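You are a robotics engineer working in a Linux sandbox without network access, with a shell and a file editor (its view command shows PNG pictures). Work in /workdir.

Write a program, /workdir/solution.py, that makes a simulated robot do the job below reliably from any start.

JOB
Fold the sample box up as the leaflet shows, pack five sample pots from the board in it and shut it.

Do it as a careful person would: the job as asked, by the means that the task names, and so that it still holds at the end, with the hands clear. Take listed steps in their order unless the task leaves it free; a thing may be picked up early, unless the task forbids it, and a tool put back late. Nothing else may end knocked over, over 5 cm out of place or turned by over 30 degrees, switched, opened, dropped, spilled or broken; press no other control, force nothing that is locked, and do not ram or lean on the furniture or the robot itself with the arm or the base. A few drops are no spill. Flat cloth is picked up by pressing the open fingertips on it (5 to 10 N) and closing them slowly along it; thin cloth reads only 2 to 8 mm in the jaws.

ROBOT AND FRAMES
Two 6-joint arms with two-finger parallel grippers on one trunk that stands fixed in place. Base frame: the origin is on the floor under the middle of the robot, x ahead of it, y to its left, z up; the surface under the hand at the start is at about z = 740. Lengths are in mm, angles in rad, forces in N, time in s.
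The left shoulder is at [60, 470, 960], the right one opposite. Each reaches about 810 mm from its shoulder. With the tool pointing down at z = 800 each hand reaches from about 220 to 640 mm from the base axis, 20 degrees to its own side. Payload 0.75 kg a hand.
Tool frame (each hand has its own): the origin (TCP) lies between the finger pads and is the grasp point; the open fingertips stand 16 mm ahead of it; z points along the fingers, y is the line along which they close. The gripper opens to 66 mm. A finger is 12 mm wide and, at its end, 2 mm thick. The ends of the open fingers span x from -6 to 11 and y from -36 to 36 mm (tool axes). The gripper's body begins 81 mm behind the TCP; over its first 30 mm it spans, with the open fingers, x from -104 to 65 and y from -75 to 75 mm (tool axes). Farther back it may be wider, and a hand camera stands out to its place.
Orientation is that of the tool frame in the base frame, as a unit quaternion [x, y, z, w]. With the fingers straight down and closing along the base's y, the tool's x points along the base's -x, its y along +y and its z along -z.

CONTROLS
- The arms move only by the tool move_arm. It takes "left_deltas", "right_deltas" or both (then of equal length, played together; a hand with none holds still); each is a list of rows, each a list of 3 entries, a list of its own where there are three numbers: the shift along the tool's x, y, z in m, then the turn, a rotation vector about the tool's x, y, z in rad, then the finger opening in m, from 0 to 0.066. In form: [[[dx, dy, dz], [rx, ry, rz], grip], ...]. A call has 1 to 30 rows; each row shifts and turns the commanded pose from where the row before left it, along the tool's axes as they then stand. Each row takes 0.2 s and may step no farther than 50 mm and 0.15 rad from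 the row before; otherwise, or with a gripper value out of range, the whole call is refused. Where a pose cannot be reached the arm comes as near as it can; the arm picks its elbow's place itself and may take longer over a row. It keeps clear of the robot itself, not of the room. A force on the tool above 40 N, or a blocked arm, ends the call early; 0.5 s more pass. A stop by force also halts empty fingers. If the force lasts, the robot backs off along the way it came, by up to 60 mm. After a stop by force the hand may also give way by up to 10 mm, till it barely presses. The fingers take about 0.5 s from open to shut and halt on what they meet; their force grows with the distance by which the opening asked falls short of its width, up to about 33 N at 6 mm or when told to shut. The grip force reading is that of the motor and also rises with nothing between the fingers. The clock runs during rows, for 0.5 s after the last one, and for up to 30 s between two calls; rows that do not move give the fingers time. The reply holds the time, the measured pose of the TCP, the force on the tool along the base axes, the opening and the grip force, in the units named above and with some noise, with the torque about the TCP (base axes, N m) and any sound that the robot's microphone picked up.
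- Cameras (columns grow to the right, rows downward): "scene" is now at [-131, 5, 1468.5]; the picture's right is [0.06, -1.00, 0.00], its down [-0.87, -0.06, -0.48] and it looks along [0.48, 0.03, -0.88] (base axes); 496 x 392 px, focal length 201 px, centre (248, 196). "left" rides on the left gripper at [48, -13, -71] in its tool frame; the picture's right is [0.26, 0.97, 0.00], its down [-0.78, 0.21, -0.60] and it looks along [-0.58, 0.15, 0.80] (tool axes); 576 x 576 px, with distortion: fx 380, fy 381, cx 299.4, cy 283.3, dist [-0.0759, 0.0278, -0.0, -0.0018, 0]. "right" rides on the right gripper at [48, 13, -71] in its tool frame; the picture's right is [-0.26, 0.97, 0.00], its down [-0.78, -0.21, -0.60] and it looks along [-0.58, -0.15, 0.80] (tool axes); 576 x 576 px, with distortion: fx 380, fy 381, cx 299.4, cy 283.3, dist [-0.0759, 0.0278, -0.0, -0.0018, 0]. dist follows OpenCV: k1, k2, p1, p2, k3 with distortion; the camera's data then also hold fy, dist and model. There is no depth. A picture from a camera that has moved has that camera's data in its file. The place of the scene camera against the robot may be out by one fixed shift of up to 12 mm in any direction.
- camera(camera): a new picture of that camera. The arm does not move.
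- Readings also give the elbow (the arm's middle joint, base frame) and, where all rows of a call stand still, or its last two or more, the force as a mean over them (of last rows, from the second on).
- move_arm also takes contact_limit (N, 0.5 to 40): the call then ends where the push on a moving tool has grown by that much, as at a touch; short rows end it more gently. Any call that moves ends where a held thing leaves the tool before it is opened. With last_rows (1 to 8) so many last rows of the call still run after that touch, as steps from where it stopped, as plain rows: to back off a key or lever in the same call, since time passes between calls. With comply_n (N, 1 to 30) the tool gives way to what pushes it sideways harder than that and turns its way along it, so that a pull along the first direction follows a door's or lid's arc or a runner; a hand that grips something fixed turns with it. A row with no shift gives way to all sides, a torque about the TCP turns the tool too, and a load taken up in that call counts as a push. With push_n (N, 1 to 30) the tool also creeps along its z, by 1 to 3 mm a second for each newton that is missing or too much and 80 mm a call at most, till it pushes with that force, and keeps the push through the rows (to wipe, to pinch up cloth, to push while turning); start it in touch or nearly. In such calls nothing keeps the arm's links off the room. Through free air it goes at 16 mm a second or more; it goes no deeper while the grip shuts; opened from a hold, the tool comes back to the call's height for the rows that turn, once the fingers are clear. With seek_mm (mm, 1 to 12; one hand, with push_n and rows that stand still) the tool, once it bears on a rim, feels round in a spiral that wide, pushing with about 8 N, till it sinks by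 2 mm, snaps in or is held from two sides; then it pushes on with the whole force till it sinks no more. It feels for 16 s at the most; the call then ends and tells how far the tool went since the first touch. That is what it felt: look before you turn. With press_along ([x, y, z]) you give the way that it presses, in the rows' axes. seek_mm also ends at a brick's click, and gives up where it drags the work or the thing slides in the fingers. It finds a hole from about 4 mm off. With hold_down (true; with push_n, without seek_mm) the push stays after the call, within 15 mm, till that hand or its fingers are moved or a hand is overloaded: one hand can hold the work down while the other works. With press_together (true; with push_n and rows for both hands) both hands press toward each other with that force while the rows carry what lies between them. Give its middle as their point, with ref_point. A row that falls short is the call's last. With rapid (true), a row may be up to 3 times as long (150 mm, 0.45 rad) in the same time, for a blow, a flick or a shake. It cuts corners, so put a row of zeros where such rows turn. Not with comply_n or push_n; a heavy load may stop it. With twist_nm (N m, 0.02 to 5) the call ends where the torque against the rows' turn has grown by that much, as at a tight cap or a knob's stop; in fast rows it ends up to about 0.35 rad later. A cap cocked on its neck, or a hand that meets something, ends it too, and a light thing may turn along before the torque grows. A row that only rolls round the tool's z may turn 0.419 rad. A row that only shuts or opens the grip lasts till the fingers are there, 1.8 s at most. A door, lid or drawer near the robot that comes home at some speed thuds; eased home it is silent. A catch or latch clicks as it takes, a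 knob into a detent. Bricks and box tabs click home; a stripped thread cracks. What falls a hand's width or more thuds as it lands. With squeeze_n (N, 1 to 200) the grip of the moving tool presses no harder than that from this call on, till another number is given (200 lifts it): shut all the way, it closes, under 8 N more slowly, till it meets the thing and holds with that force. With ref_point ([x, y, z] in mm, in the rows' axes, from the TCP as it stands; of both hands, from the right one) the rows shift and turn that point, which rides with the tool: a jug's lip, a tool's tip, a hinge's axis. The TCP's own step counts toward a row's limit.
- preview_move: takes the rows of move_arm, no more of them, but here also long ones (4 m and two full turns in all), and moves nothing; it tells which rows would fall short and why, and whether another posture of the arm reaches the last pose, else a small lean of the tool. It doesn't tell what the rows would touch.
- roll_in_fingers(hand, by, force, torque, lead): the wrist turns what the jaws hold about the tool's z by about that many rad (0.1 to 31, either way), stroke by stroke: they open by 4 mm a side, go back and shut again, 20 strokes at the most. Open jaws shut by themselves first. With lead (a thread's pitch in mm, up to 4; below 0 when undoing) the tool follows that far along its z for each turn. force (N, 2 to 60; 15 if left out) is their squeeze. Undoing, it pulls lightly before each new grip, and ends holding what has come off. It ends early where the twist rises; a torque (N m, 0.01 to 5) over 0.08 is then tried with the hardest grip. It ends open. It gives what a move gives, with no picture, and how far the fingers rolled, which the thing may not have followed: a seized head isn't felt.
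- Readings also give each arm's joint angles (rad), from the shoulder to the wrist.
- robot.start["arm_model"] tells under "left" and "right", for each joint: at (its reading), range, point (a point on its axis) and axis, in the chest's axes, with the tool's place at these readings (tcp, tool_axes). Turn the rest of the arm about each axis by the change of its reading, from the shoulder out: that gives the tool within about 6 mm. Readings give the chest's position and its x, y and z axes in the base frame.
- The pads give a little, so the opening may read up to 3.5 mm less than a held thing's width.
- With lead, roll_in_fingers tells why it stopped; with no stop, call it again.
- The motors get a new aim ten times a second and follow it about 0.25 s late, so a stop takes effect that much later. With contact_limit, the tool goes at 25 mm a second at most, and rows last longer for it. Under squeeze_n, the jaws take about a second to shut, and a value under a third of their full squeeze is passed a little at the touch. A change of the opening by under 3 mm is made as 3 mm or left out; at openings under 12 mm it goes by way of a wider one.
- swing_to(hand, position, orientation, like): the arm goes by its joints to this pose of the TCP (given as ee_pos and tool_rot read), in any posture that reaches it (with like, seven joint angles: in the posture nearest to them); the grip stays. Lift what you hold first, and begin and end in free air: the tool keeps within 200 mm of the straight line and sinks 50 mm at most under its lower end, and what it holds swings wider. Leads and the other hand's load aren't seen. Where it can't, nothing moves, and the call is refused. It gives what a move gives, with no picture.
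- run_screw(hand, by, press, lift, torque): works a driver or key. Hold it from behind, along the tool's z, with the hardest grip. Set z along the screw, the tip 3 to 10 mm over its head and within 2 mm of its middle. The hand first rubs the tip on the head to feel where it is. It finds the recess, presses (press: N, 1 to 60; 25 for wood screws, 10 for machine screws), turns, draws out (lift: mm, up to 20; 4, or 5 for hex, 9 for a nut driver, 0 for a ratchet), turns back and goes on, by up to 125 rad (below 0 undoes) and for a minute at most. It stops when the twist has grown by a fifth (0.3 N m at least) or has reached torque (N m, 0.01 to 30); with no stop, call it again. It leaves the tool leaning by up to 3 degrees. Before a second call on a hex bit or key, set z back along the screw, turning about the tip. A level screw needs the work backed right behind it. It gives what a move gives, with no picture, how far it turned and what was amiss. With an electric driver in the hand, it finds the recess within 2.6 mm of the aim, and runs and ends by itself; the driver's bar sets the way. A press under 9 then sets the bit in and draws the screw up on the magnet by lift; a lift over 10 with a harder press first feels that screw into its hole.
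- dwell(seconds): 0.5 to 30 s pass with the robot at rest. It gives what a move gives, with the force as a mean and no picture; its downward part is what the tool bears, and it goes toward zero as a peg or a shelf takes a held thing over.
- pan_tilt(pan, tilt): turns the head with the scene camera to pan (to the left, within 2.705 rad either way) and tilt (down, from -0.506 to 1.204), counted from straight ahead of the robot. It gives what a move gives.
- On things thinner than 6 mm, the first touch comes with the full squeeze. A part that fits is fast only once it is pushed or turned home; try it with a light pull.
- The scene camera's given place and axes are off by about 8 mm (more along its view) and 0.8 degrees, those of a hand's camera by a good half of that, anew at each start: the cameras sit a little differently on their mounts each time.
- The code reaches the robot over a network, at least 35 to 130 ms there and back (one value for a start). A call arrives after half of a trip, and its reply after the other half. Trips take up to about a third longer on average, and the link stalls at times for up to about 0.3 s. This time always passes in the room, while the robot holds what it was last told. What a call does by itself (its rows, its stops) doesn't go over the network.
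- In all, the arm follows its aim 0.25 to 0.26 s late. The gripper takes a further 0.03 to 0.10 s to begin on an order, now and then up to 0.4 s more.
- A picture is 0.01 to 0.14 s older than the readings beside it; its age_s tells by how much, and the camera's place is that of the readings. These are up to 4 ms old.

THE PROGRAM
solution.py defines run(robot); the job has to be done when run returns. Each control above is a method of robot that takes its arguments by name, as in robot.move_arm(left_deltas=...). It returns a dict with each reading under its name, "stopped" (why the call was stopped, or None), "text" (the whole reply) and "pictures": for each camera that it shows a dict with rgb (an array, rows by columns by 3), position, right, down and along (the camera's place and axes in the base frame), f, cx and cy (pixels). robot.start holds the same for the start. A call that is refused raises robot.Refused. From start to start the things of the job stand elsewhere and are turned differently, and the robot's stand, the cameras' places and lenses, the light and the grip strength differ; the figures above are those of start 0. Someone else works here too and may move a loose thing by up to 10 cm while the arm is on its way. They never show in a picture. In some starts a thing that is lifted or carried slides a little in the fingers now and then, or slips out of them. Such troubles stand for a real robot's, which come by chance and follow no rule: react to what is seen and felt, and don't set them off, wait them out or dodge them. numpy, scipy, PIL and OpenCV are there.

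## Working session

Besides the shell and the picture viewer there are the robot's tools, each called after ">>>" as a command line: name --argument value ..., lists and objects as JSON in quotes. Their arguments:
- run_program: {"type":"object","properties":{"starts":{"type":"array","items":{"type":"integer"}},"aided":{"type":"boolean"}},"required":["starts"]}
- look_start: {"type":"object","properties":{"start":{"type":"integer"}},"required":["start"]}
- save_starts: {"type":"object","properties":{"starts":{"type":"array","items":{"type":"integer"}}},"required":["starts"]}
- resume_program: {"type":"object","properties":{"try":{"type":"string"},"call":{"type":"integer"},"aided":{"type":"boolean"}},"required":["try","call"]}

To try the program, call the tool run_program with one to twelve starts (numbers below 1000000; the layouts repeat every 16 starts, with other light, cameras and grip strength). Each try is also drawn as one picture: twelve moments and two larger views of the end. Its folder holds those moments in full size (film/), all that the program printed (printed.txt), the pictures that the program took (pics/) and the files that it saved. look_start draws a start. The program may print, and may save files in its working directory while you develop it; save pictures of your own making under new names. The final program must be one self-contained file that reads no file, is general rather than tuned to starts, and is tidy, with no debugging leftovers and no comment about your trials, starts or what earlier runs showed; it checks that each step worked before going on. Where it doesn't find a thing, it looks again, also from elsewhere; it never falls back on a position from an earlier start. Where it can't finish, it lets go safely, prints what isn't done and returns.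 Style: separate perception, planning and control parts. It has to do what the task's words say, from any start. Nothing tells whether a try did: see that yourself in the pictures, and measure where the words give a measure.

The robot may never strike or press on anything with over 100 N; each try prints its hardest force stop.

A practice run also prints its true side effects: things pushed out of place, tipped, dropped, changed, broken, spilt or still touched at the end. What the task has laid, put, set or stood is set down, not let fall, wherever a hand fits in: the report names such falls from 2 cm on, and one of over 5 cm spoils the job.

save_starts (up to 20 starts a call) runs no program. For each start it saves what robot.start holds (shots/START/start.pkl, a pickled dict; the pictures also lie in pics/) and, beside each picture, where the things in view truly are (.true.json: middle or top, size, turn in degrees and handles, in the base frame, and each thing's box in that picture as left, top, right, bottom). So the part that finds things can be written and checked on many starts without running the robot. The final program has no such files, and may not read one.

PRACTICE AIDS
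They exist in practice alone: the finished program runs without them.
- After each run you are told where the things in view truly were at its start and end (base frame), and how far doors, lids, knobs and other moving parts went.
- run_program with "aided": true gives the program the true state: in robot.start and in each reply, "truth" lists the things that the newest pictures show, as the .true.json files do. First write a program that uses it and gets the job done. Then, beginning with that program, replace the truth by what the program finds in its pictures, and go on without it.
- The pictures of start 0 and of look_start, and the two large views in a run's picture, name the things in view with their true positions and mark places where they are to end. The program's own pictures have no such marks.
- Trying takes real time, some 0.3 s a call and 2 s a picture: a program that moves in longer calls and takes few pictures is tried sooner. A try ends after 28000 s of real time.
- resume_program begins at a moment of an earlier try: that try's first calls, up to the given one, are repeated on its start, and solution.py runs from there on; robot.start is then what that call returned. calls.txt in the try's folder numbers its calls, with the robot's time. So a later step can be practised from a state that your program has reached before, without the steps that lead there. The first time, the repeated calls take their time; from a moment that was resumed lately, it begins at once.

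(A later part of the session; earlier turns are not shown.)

View /workdir/tmp/a.png

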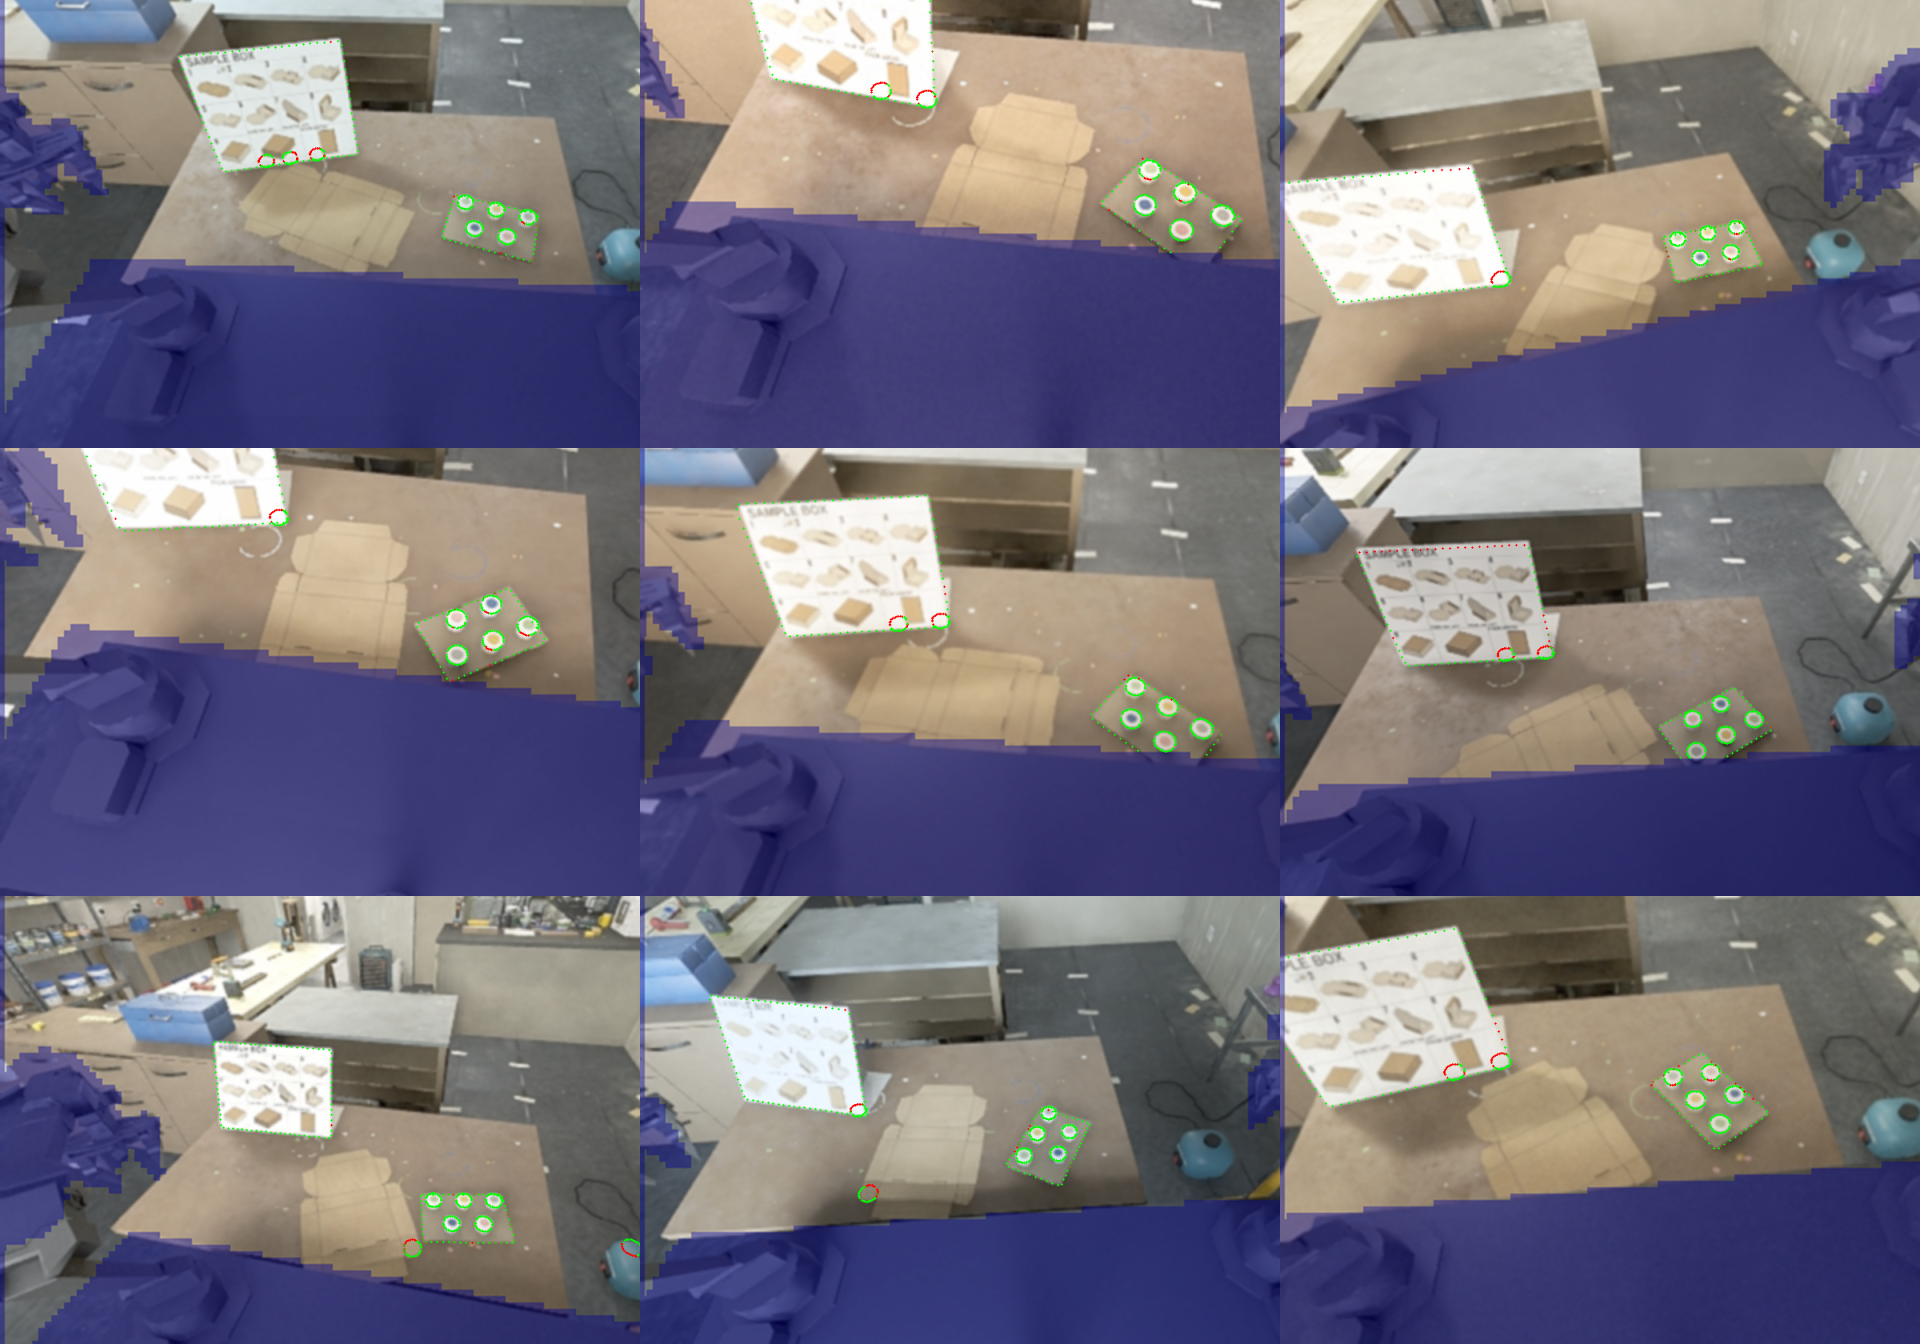

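```bash
cd /workdir && cat dev/ab.py dev/e10.py dev/e9.py; sed -n 1,200p dev/lib1.py; cat runs/022_start11/printed.txt | head -60
```

```text
class AB:
    def __init__(s,b,h,H,yaw,roll,L,d=7,N=20,F=12):
        s.b,s.h,s.H,s.yaw,s.roll,s.L,s.d,s.N,s.Fq=b,h,np.array([*H,0.]),yaw,roll,L,d,N,F
        s.sb=1 if roll<0 else -1;s.sa=-s.sb;s.u=rz(np.radians(yaw))[:,0];s.v=rz(np.radians(yaw))[:,1]
    def R(s,psi): return tool(s.yaw,-psi,s.roll)
    def rep(s,tag):
        b,h=s.b,s.h;g=b.r[h+'_finger_gap'];T=b.B.T@np.array(b.r[h+'_torque'])*10;M=rz(np.radians(s.yaw)).T
        t=b.truth['box'];print(tag,'A',M@(b.at(h,TIP(s.sa,g))-s.H),'B',(M@(b.at(h,TIP(s.sb,g))-s.H))[[0,2]],'F',M@b.F(h),'T',round(T@s.v,1),'g',g,b.r[h+'_grip_force'],b.angles(),(b.B.T@(np.array(t['centre'])-b.c))[:2],t['yaw'],'t',b.r['time'])
    def geo(s,psi,th):
        p,t=np.radians([psi,th]);E=np.array([-s.L*np.cos(t)-1.5*np.sin(t)-s.d,-1.5+s.L*np.sin(t)-1.5*np.cos(t)])
        return E@[-np.cos(p),np.sin(p)],E@[np.sin(p),np.cos(p)]
    def theta(s,psi,sl):
        th=np.arange(max(psi-5,-5),psi+89,.1);return th[np.argmin([abs(s.geo(psi,t)[1]-sl) for t in th])]
    def rows(s,W,N=None,**kw):
        b,h=s.b,s.h;out=[];first=b.cmd[h];N=s.N if N is None else N
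        for psi,g,gc in W:
            w=b.way(h,[b.solve(h,s.A,s.R(psi+s.bias),TIP(s.sa,g))],np.clip(gc,0,66),(0,0,-N),TIP(s.sa,g));out+=w;b.cmd[h]=w[-1][:2]
        b.cmd[h]=first;return b.play({h:out},**kw)
    def seat(s):
        b,h=s.b,s.h;pb=TIP(s.sb,66);Bp=s.H+s.u*(s.d+2-66)
        b.play({h:b.way(h,[b.solve(h,Bp+[0,0,100],s.R(-5),pb)],66)});b.sync(h,*b.cmd[h])
        b.to(h,[Bp+[0,0,z] for z in (70,40,20,10,5)],s.R(-5),pb)
        b.land(h,Bp+[0,0,5],s.R(-5),pb,1.5,5);P=b.at(h,pb)
        for psi in np.arange(-4.5,1,.5):
            b.to(h,P,s.R(psi),pb,F=(0,0,-s.N+4))
            if (b.B.T@np.array(b.r[h+'_torque']))@s.v<0: break
        s.bias=psi-.25+2.6;s.A=b.at(h,TIP(s.sa,66));s.d=(s.A-s.H)@s.u;s.rep(f'seat {psi}')
    def pump(s,psi0,th0,psi1,n=3):
        g,sl=s.geo(psi0,th0)
        s.rows([(psi0,x,x) for x in np.linspace(66,g,4)[1:-1]]+[(psi0,g,g-11)]*4,squeeze_n=s.Fq);s.rep(f'pinch {g:.1f} s {sl:.1f}')
        ps=np.linspace(psi0,psi1,int((psi1-psi0)/4)+1)[1:]
        for part in np.array_split(ps,n):
            W=[(p,g,g-11) for p in part for g in [s.geo(p,s.theta(p,sl))[0]]];s.rows(W);s.rep(f'  psi {part[-1]:.0f} th {s.theta(part[-1],sl):.0f} g {W[-1][1]:.1f}')
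        s.g=W[-1][1];s.psi=psi1;s.th=s.theta(psi1,sl)
    def back(s,psi):
        s.rows([(p,g,g) for p,g in zip(np.linspace(s.psi,psi,8),np.minimum(np.linspace(s.g+3,80,8),66))]);s.rep('back')
    def finish(s,n=3):
        ths=np.linspace(s.th,s.psi+90,13)[1:]
        for part in np.array_split(ths,n):
            W=[(s.psi,g,g-8) for t in part for g in [abs(s.geo(s.psi,t)[0])]];s.rows(W);s.rep(f'  close th {part[-1]:.0f} g {W[-1][1]:.1f}')
        s.g=W[-1][1]
    def pt(s,r,th,t=0):
        a=np.radians(th);return s.H+s.u*(-r*np.cos(a)+t*np.sin(a))+np.array([0,0,1.5+r*np.sin(a)+t*np.cos(a)])
    def turn(s,W,**kw):
        b,h=s.b,s.h;out=[];first=b.cmd[h]
        for P,psi,g in W:
            w=b.way(h,[b.solve(h,P,s.R(psi+s.bias),TIP())],g);out+=w;b.cmd[h]=w[-1][:2]
        b.cmd[h]=first;return b.play({h:out},**kw)
    def fork(s,th,beta=30,g=34):
        E=s.pt(s.L,th,-1.5);be=np.radians(beta);w=-s.u*np.sin(be)+np.array([0,0,np.cos(be)]);e=s.u*np.cos(be)+np.array([0,0,np.sin(be)])
        Eb=E-e*3;Bt=Eb-w*(Eb[2]-3)/w[2];C=Bt+e*g/2
        s.turn([(C+w*40,-beta,g),(C+w*25,-beta,g),(C+w*12,-beta,g),(C+w*4,-beta,g),(C,-beta,g)]);s.rep('fork')
        s.r=s.L-np.linalg.norm(E-Bt)/np.cos(np.radians(90-beta-th))*.9;C1=s.pt(s.r,90-beta)
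        s.turn([(C+(C1-C)*f,-beta,max(0,g*(1-f*1.2))) for f in np.linspace(0,1,8)[1:]]+[(C1,-beta,0)]*2,squeeze_n=25);s.rep(f'shut r {s.r:.1f}');s.th=90-beta
    def rot(s,th,g=0):
        s.turn([(s.pt(s.r,t),t-90,g) for t in np.linspace(s.th,th,int(abs(th-s.th)/6)+2)[1:]]);s.th=th;s.rep(f'rot {th}')
def run(robot):
    b=Bot3(robot,prev=22);h='left'
    try:
        a=AB(b,h,(-101.5,0),0,-90,49.3,d=5,N=18);a.bias=-.15;a.r=35;a.th=128
        def dw(t): r=robot.dwell(seconds=t);b.note(r);b.r=r;print('   dwell',t,b.angles())
        for hold in (3,10,30):
            dw(hold);a.rot(90);a.rot(89,60);dw(.5);dw(2);dw(8);a.rot(88,30);a.rot(89,0);a.rot(128)
        a.rot(90);a.rot(89,60);dw(2);dw(30);dw(30)
    finally: b.save()
def run(robot):
    b=Bot3(robot);b.frame([0,0],0);pt=TIP()
    rng=np.random.default_rng(1)
    try:
        b.play({'left':b.swing('left',np.array([380,200,900.]),tool(0,0),40),'right':b.swing('right',np.array([380,-100,1000.]),tool(90,50),66)})
        b.cam('right')
        b.play({'left':b.swing('left',np.array([380,200,900.]),tool(-90,0),40)});b.cam('right')
        b.play({h:b.swing(h,np.array([300,-300*SIDE[h],1000.]),tool(0,0),0) for h in HANDS})
        for h in HANDS: b.sync(h,*b.cmd[h]);b.aim[h]=b.q(h)
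        spots={'left':[((380,330),tool(-80,10,-90)),((520,-10),tool(-45,30)),((440,-30),tool(-60,15,-90))],'right':[((330,-380),tool(20,0)),((530,-40),tool(40,25)),((450,-50),tool(90,10,90))]}
        for h in HANDS:
          for XY,R in spots[h]:
            b.hold(h,XY,R,10,0);P=b.at(h,pt)
            for i in range(12):
                fz=rng.uniform(14,24);F=(*rng.uniform(-6,6,2),-fz)
                b.to(h,P,R,pt,F=F,rest=2);b.log[-1]['tag']=(h,F,b.dir[h].copy())
            b.unhold(h)
          b.to(h,(300,-300*SIDE[h],260),tool(0,0),pt)
    finally: b.save()
KP=np.array([75.,262,330,70,145,18])
OFF={'left':np.radians([-0.22,-1.23,1.61,-1.83,-3.18,0.52]),'right':np.radians([0,-0.18,-0.18,0.17,0.29,0.16])}
def grav(q):
    R1=rz(q[0]);R2=R1@ry(q[1]);R3=R2@ry(q[2]);R4=R3@rz(q[3]);R5=R4@ry(q[4]);R6=R5@rz(q[5])
    sh=np.zeros(3);el=R2@UPPER;w=el+R3[:,2]*FORE
    ms=[(0.8,el*.75,1),(0.35,el+R3[:,2]*105,2),(0.42,el+R3[:,2]*250,3),(0.12,w+R5[:,2]*46,4),(0.75,w+R6@[-10,0,110],5)]
    ax=[R1[:,2],R1[:,1],R1[:,1],R3[:,2],R4[:,1],R5[:,2]];at=[sh,sh,el,w,w,w]
    return np.array([sum(m*9.81*np.cross((c-at[j])/1000,[0,0,-1])@ax[j] for m,c,k in ms if k>=j) for j in range(6)])
SAG=np.array([0,2.1,2.0,6,3,0])/1000;F0=np.array([0.3,5.6,4.5,2.3,3.3,2.5])/1000;F1=np.array([0,1.,1.,5,3,0])/1000
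def TIP(side=0,gap=0): return np.array([3.7,side*gap/2,16.])
def jax(q):
    R1=rz(q[0]);R3=R1@ry(q[1]+q[2]);R4=R3@rz(q[3]);R5=R4@ry(q[4])
    return np.array([R1[:,2],R1[:,1],R1[:,1],R3[:,2],R4[:,1],R5[:,2]])
class Bot2(Bot):
    ff=1.
    def __init__(s,robot):
        Bot.__init__(s,robot);s.aim={h:s.q(h) for h in HANDS};s.dir={h:np.zeros(6) for h in HANDS}
        c,y=s.box();s.frame(c,y)
    def frame(s,c,y): s.c=np.array([c[0],c[1],740.]);s.B=rz(np.radians(y))
    def q(s,h): return ik(h,*pose(s.r,h),joints(s.r,h))
    def at(s,h,pt):
        p,R=fk(h,s.q(h)+OFF[h]);return s.B.T@(p+R@pt-s.c)
    def solve(s,h,P,R,pt):
        R=s.B@R;return s.best(h,s.c+s.B@np.array(P,float)-R@pt,R)-OFF[h]
    def way(s,h,qs,g=None,F=(0,0,0),pt=None):
        g=s.grip[h] if g is None else g;out=[];qc0=s.qcmd(h) 
        for q in qs:
            G=grav(q);d=q-s.aim[h];s.dir[h]=np.clip(s.dir[h]+d/0.004,-1,1);s.aim[h]=q
            J=jac(h,q)
            if pt is not None:
                Rq=fk(h,q)[1];A=jax(q);J=J+np.cross(A,Rq@(pt-[0,0,16])).T
            qc=q+J.T@(s.B@np.array(F,float))/1000/KP-SAG*G+s.dir[h]*(F0+F1*abs(G))*s.ff
            out+=s.jline(h,qc,g,qc0);qc0=qc
        return out
    def to(s,h,Ps,R,pt,g=None,F=(0,0,0),rest=0,**kw):
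        Ps=np.atleast_2d(Ps);Rs=R if np.ndim(R)==3 else [R]*len(Ps)
        w=s.way(h,[s.solve(h,P,R,pt) for P,R in zip(Ps,Rs)],g,F,pt)
        return s.play({h:w+w[-1:]*rest},**kw)
    def F(s,h): return s.B.T@np.array(s.r.get(h+'_mean force',s.r[h+'_ft_force']))
    def land(s,h,P,R,pt,step=1.5,fz=4.,most=20):
        P=np.array(P,float)
        for i in range(int(most/step)):
            z0=s.at(h,pt)[2];P[2]-=step;s.to(h,P,R,pt)
            if s.F(h)[2]>fz and z0-s.at(h,pt)[2]<0.6*step: return P
    def rep(s,tag,h,pt):
        t=s.truth['box'];print(tag,h[0],s.at(h,pt),'F',s.F(h),'gap',s.r[h+'_finger_gap'],s.angles(),t['centre'],t['yaw'],t.get('tilt'))
import copy,glob,os
ZB={'left':3.0,'right':0.7}
def dense(Ps,step):
    Ps=np.array(Ps,float);out=[Ps[0]]
    for a,c in zip(Ps,Ps[1:]):
        n=int(max(1,np.ceil(np.linalg.norm(c-a)/step)));out+=[a+(c-a)*i/n for i in range(1,n+1)]
    return np.array(out)
class Bot3(Bot2):
    def __init__(s,robot,prev=None):
        Bot2.__init__(s,robot);s.states={}
        if prev:
            S=pickle.load(open(glob.glob(f'/workdir/runs/{prev:03d}_*/state.pkl')[0],'rb'));s.states=S
            t=min(S,key=lambda t:abs(t-robot.start['time']));print('resume',t,robot.start['time'])
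            s.cmd,s.aim,s.dir,s.grip,s.c,s.B,T=copy.deepcopy(S[t]);T.update(s.truth);s.truth=T
    def play(s,paths,**kw):
        r=Bot2.play(s,paths,**kw)
        if r['stopped']: s.aim={h:s.q(h) for h in HANDS}
        if 'short' in r['text']: print('SHORT',[l for l in r['text'].split('\n') if 'short' in l][0][:200])
        s.states[r['time']]=copy.deepcopy((s.cmd,s.aim,s.dir,s.grip,s.c,s.B,s.truth));return r
    def save(s): Bot2.save(s);pickle.dump(s.states,open('state.pkl','wb'))
    def at(s,h,pt): return Bot2.at(s,h,pt)-[0,0,ZB[h]]
    def solve(s,h,P,R,pt): return Bot2.solve(s,h,np.array(P,float)+[0,0,ZB[h]],R,pt)
    def here(s,h,pt):
        p,R=fk(h,s.q(h)+OFF[h]);return s.at(h,pt),s.B.T@R
    def up(s,h,z=110,g=None):
        P,R=s.here(h,TIP());s.to(h,dense([P,[P[0],P[1],z]],15),R,TIP(),g)
    def track(s,h,W,F=(0,0,0),**kw):
        """W: rows of (P,R,side,gap)"""
        out=[]
        for P,R,side,g in W:
            c0=s.cmd[h];w=s.way(h,[s.solve(h,P,R,TIP(side,g))],g,F,TIP(side,g));out+=w;s.cmd[h]=w[-1][:2]
            if len(out)==len(w): first=c0
        s.cmd[h]=first;return s.play({h:out},**kw)
    def hold(s,h,XY,R,f=20,z=3):
        pt=TIP();s.to(h,[(*XY,100)],R,pt,0);s.to(h,[(*XY,z+d) for d in (70,40,20,9)],R,pt)
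        s.land(h,(*XY,z+9),R,pt,2,5);s.to(h,s.at(h,pt),R,pt,F=(0,0,-f),rest=2);s.rep('hold',h,pt)
    def unhold(s,h):
        P,R=s.here(h,TIP());s.to(h,[P]*2,R,TIP());s.up(h)
    def reframe(s): s.frame(*s.box())
    def angles(s):
        ab=lambda k:''.join(w[0] for w in k.split()).upper()
        return ' '.join(f"{ab(k)}:{t['now']:.0f}" for k,t in sorted(s.truth.items()) if 'now' in t and abs(t['now'])>0.5)
    def rep(s,tag,h,pt):
        t=s.truth['box'];print(tag,h[0],s.at(h,pt),'F',s.F(h),'g',s.r[h+'_finger_gap'],s.angles(),s.B.T@(np.array(t['centre'])-s.c),t['yaw'],t.get('tilt') or '','t',s.r['time'])
def edge_lift(b,h,E,yaw,roll,path,N=13):
    """E: point on the edge (box frame), yaw: push direction"""
    R=tool(yaw,10,roll);side=1 if roll<0 else -1;pt=TIP(side,66);d=rz(np.radians(yaw))[:,0];P0=np.array([*E,0.])-d*7
    b.to(h,[P0+[0,0,100]],R,pt,66);b.to(h,[P0+[0,0,z] for z in (70,40,20,10,5)],R,pt)
    b.land(h,P0+[0,0,5],R,pt,1,5);b.rep('land',h,pt)
    b.play({h:[(*b.cmd[h],g) for g in (58,50,42,34,26,26)]});pt=TIP(side,26);b.rep('close',h,pt)
    P=b.at(h,pt);b.to(h,P,R,pt,F=N*d)
    for k,(D,f) in enumerate(path):
        b.to(h,P+D,R,pt,F=N*f)
        if k%3==2: b.rep('  lift',h,pt)
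    P=b.at(h,pt);b.to(h,[P,P-d*8,P-d*20],R,pt);b.rep('off',h,pt)
def side_up(b,h,sx):
    yaw=0 if sx<0 else 180;roll=90*sx;side=-sx
    path=[(np.array([-sx*49.3*(1-np.cos(t)),0,49.3*np.sin(t)]),np.array([-sx*np.cos(t*.8),0,-np.sin(t*.8)])) for t in np.radians(np.arange(3,46,3.5))]
    edge_lift(b,h,(sx*150.8,0),yaw,roll,path)
    R=tool(yaw,35,roll);pt=TIP(side,66)
    b.to(h,(sx*172,0,35),R,pt,66);b.to(h,[(sx*162,0,z) for z in (20,10,6)]+[(sx*152,0,6),(sx*143,0,8)],R,pt)
    arc=lambda a,r=40,t=-3:(sx*(101.5+r*np.cos(np.radians(a))-t*np.sin(np.radians(a))),0,1.5+r*np.sin(np.radians(a))+t*np.cos(np.radians(a)))
    b.to(h,[arc(a) for a in np.arange(15,133,6.5)],R,pt);b.rep('over',h,pt)
    b.to(h,[arc(a) for a in np.arange(125,60,-10)]+[(sx*135,0,60),(sx*135,0,100)],R,pt);b.rep('done',h,pt)
seat -2.5 A [ 3.8 -0.2  2.1] B [-61.7  -0.5] F [-2.8 -3.7 18.4] T -6.3 g 65.6 0.1  [0. 0.] -80.0 t 12.1
pinch 53.4 s -0.6 A [ 2.5 -0.3  2.5] B [-50.3  -0.1] F [-4.4 -2.4 22.5] T -7.7 g 52.9 11.3  [-2.   0.3] -80.0 t 13.8
  psi 45 th 51 g 51.0 A [-1.5  2.2  4.9] B [-33.5  37.8] F [-5.1 -2.6 25.6] T -2.1 g 45.9 10.4 LS:48 [-2.   0.3] -80.0 t 17.0
back A [-2.1  0.4  2.3] B [-66.9   2.8] F [-3.8  1.4 16.8] T -4.9 g 64.8 0.1 LS:19 [-1.2 -0.8] -80.0 t 19.3
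fork A [-15.1   1.4  19. ] B [-44.1   2.3] F [-2.4 -1.6  1.8] T -0.5 g 33.5 0.0 LS:19 [-1.2 -0.8] -80.0 t 25.0
shut r 33.1 A [-15.1   2.4  30.9] B [-17.   29.8] F [-0.2  0.6 -2.4] T -1.7 g 2.2 27.1 LS:56 [3.1 0.5] -81.0 t 27.4
rot 95 A [ 4.5  0.7 35. ] B [ 2.6 35.2] F [-2.5 -1.5  1.2] T -2.2 g 1.9 27.1 LS:92 RBE:1 RS:1 [ 1.8 -1.3] -80.0 t 30.5
rot 68 A [-11.9  -1.   32. ] B [-13.7  31.3] F [ 2.1  2.4 -2.7] T 0.1 g 1.9 26.4 LS:67 RBE:1 RS:1 [ 0.3 -4.1] -81.0 t 32.9
rot 67 A [ 0.8 -0.4 37.7] B [-26.8  25.9] F [ 1.9  2.4 -1.7] T 0.1 g 30.0 0.0 LS:49 RBE:1 RS:1 [ 1.4 -3.3] -81.0 t 33.7
rot 68 A [-11.4   1.1  33.1] B [-13.4  32.3] F [-0.1 -0.1  0. ] T -0.8 g 2.2 21.2 LS:66 RBE:1 RS:1 [ 1.8 -1.3] -81.0 t 35.0
rot 95 A [ 5.2 -0.6 35.8] B [ 3.3 36. ] F [-2.  -2.9  2.8] T -2.5 g 1.9 28.3 LS:93 RBE:1 RS:1 [ 3.  -0.5] -80.0 t 37.3
dwell A [ 5.1 -0.1 35.8] B [ 3.2 35.9] F [-1.6 -2.   2.2] T -2.3 g 1.9 27.8 LS:93 RBE:1 RS:1 [ 2.  -0.3] -80.0 t 42.9
rot 68 A [-11.1   0.5  33.2] B [-12.9  32.5] F [ 1.9  2.9 -1.3] T -0.5 g 1.9 27.6 LS:67 RBE:1 RS:1 [ 2.  -0.3] -80.0 t 45.3
rot 67 A [ 1.6 -0.1 38.8] B [-26.   27.1] F [ 2.3  1.7 -0.7] T 0.2 g 30.0 0.1 LS:53 RBE:1 RS:1 [ 2.  -0.3] -80.0 t 46.1
rot 68 A [-11.1   3.2  34. ] B [-12.9  33.2] F [0.3 1.4 1.1] T -0.5 g 1.9 24.7 LS:67 RBE:1 RS:1 [2.5 2.6] -81.0 t 47.4
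rot 95 A [ 6.2  2.5 37. ] B [ 4.3 37.2] F [-2.  -2.2  9.2] T -1.7 g 1.9 24.7 LS:93 RBE:1 RS:1 [3.5 2.4] -80.0 t 49.8
dwell A [ 7.1  2.5 36.9] B [ 5.2 37. ] F [-2.1 -1.4  8.7] T -1.2 g 1.9 24.7 LS:94 RBE:1 RS:1 [3.5 2.4] -80.0 t 75.3
rot 68 A [-11.6   0.4  34. ] B [-13.4  33.3] F [2.  3.6 0.8] T -0.8 g 1.9 25.1 LS:67 RBE:1 RS:1 [ 2.  -0.3] -80.0 t 77.7
rot 67 A [ 1.6  0.3 39.6] B [-26.   27.8] F [ 1.4  1.9 -0.8] T 0.1 g 30.0 0.2 LS:55 RBE:1 RS:1 [ 2.  -0.3] -80.0 t 79.0
rot 68 A [-11.3   2.7  35. ] B [-13.1  34.3] F [ 0.   0.1 -0.6] T -1.2 g 1.9 23.1 LS:66 RBE:1 [2.5 2.6] -80.0 t 80.2
rot 95 A [ 6.5  2.2 38.3] B [ 4.6 38.4] F [-1.4 -1.7 10.3] T -2.3 g 1.9 23.2 LS:93 RBE:1 [4.5 2.3] -80.0 t 82.7
rot 68 A [-10.6   1.4  35.1] B [-12.4  34.4] F [0.9 2.8 1.5] T -0.7 g 1.9 23.0 LS:67 RBE:1 [3.5 2.4] -80.0 t 85.3
rot 95 A [ 6.   1.5 37.9] B [ 4.1 38.1] F [-3.5 -3.7 12.9] T -1.1 g 1.9 23.4 LS:94 RBE:1 [2.1 0.6] -80.0 t 87.7
rot 68 A [-11.8   1.   35. ] B [-13.6  34.3] F [ 2.3  2.2 -0.2] T -0.5 g 1.9 23.6 LS:67 RBE:1 [2.1 0.6] -80.0 t 90.0
rot 95 A [ 5.9  1.7 38.1] B [ 4.  38.3] F [-4.4 -1.9 10.4] T -2.0 g 1.9 22.7 LS:93 RBE:1 [3.3 1.4] -80.0 t 92.5
rot 68 A [-11.8   1.   34.9] B [-13.5  34.2] F [3.1 3.3 0.9] T -1.2 g 1.9 22.7 LS:66 RBE:1 [3.1 0.5] -80.0 t 95.0
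rot 95 A [ 5.5  1.3 38.2] B [ 3.7 38.4] F [-2.3 -1.3  8. ] T -1.5 g 1.9 23.3 LS:93 RBE:1 [3.1 0.5] -80.0 t 97.4
rot 68 A [-11.5   0.9  34.9] B [-13.3  34.2] F [1.  2.3 1.9] T -0.6 g 1.9 23.4 LS:67 RBE:1 [3.1 0.5] -80.0 t 99.8
rot 67 A [ 0.7  0.  40.1] B [-26.8  28.2] F [ 1.7  1.8 -0.1] T 0.2 g 30.0 0.1 LS:55 RBE:1 [3.1 0.5] -80.0 t 101.0
rot 68 A [-10.8   2.7  36. ] B [-12.8  35.2] F [ 0.5 -0.1 -0.1] T -1.3 g 2.2 26.4 LS:65 RBE:1 [5.3 1.1] -80.0 t 102.3
rot 128 A [24.1  2.8 32.7] B [22.6 33.8] F [ 1.4 -0.  10.9] T -0.7 g 1.9 25.3 LS:127 RBE:1 [-1.2 -0.8] -80.0 t 105.9
rot 95 A [ 3.   0.6 39.3] B [ 1.2 39.4] F [-0.2 -0.1  6.6] T 1.9 g 1.9 25.6 LS:96 RBE:1 [-1.2 -0.8] -80.0 t 107.7
rot 94 A [13.7 -0.7 35.7] B [-11.3  37.4] F [ 2.1  2.5 -0.5] T 0.8 g 25.1 0.5 LS:74 RBE:1 [ 3.9 -0.7] -79.0 t 109.4
up A [ 13.2  -0.5 108. ] B [-11.5 109.6] F [ 1.1  0.1 -2.6] T -0.6 g 24.8 0.1 LS:64 RBE:1 [ 3.9 -0.7] -79.0 t 111.1
```

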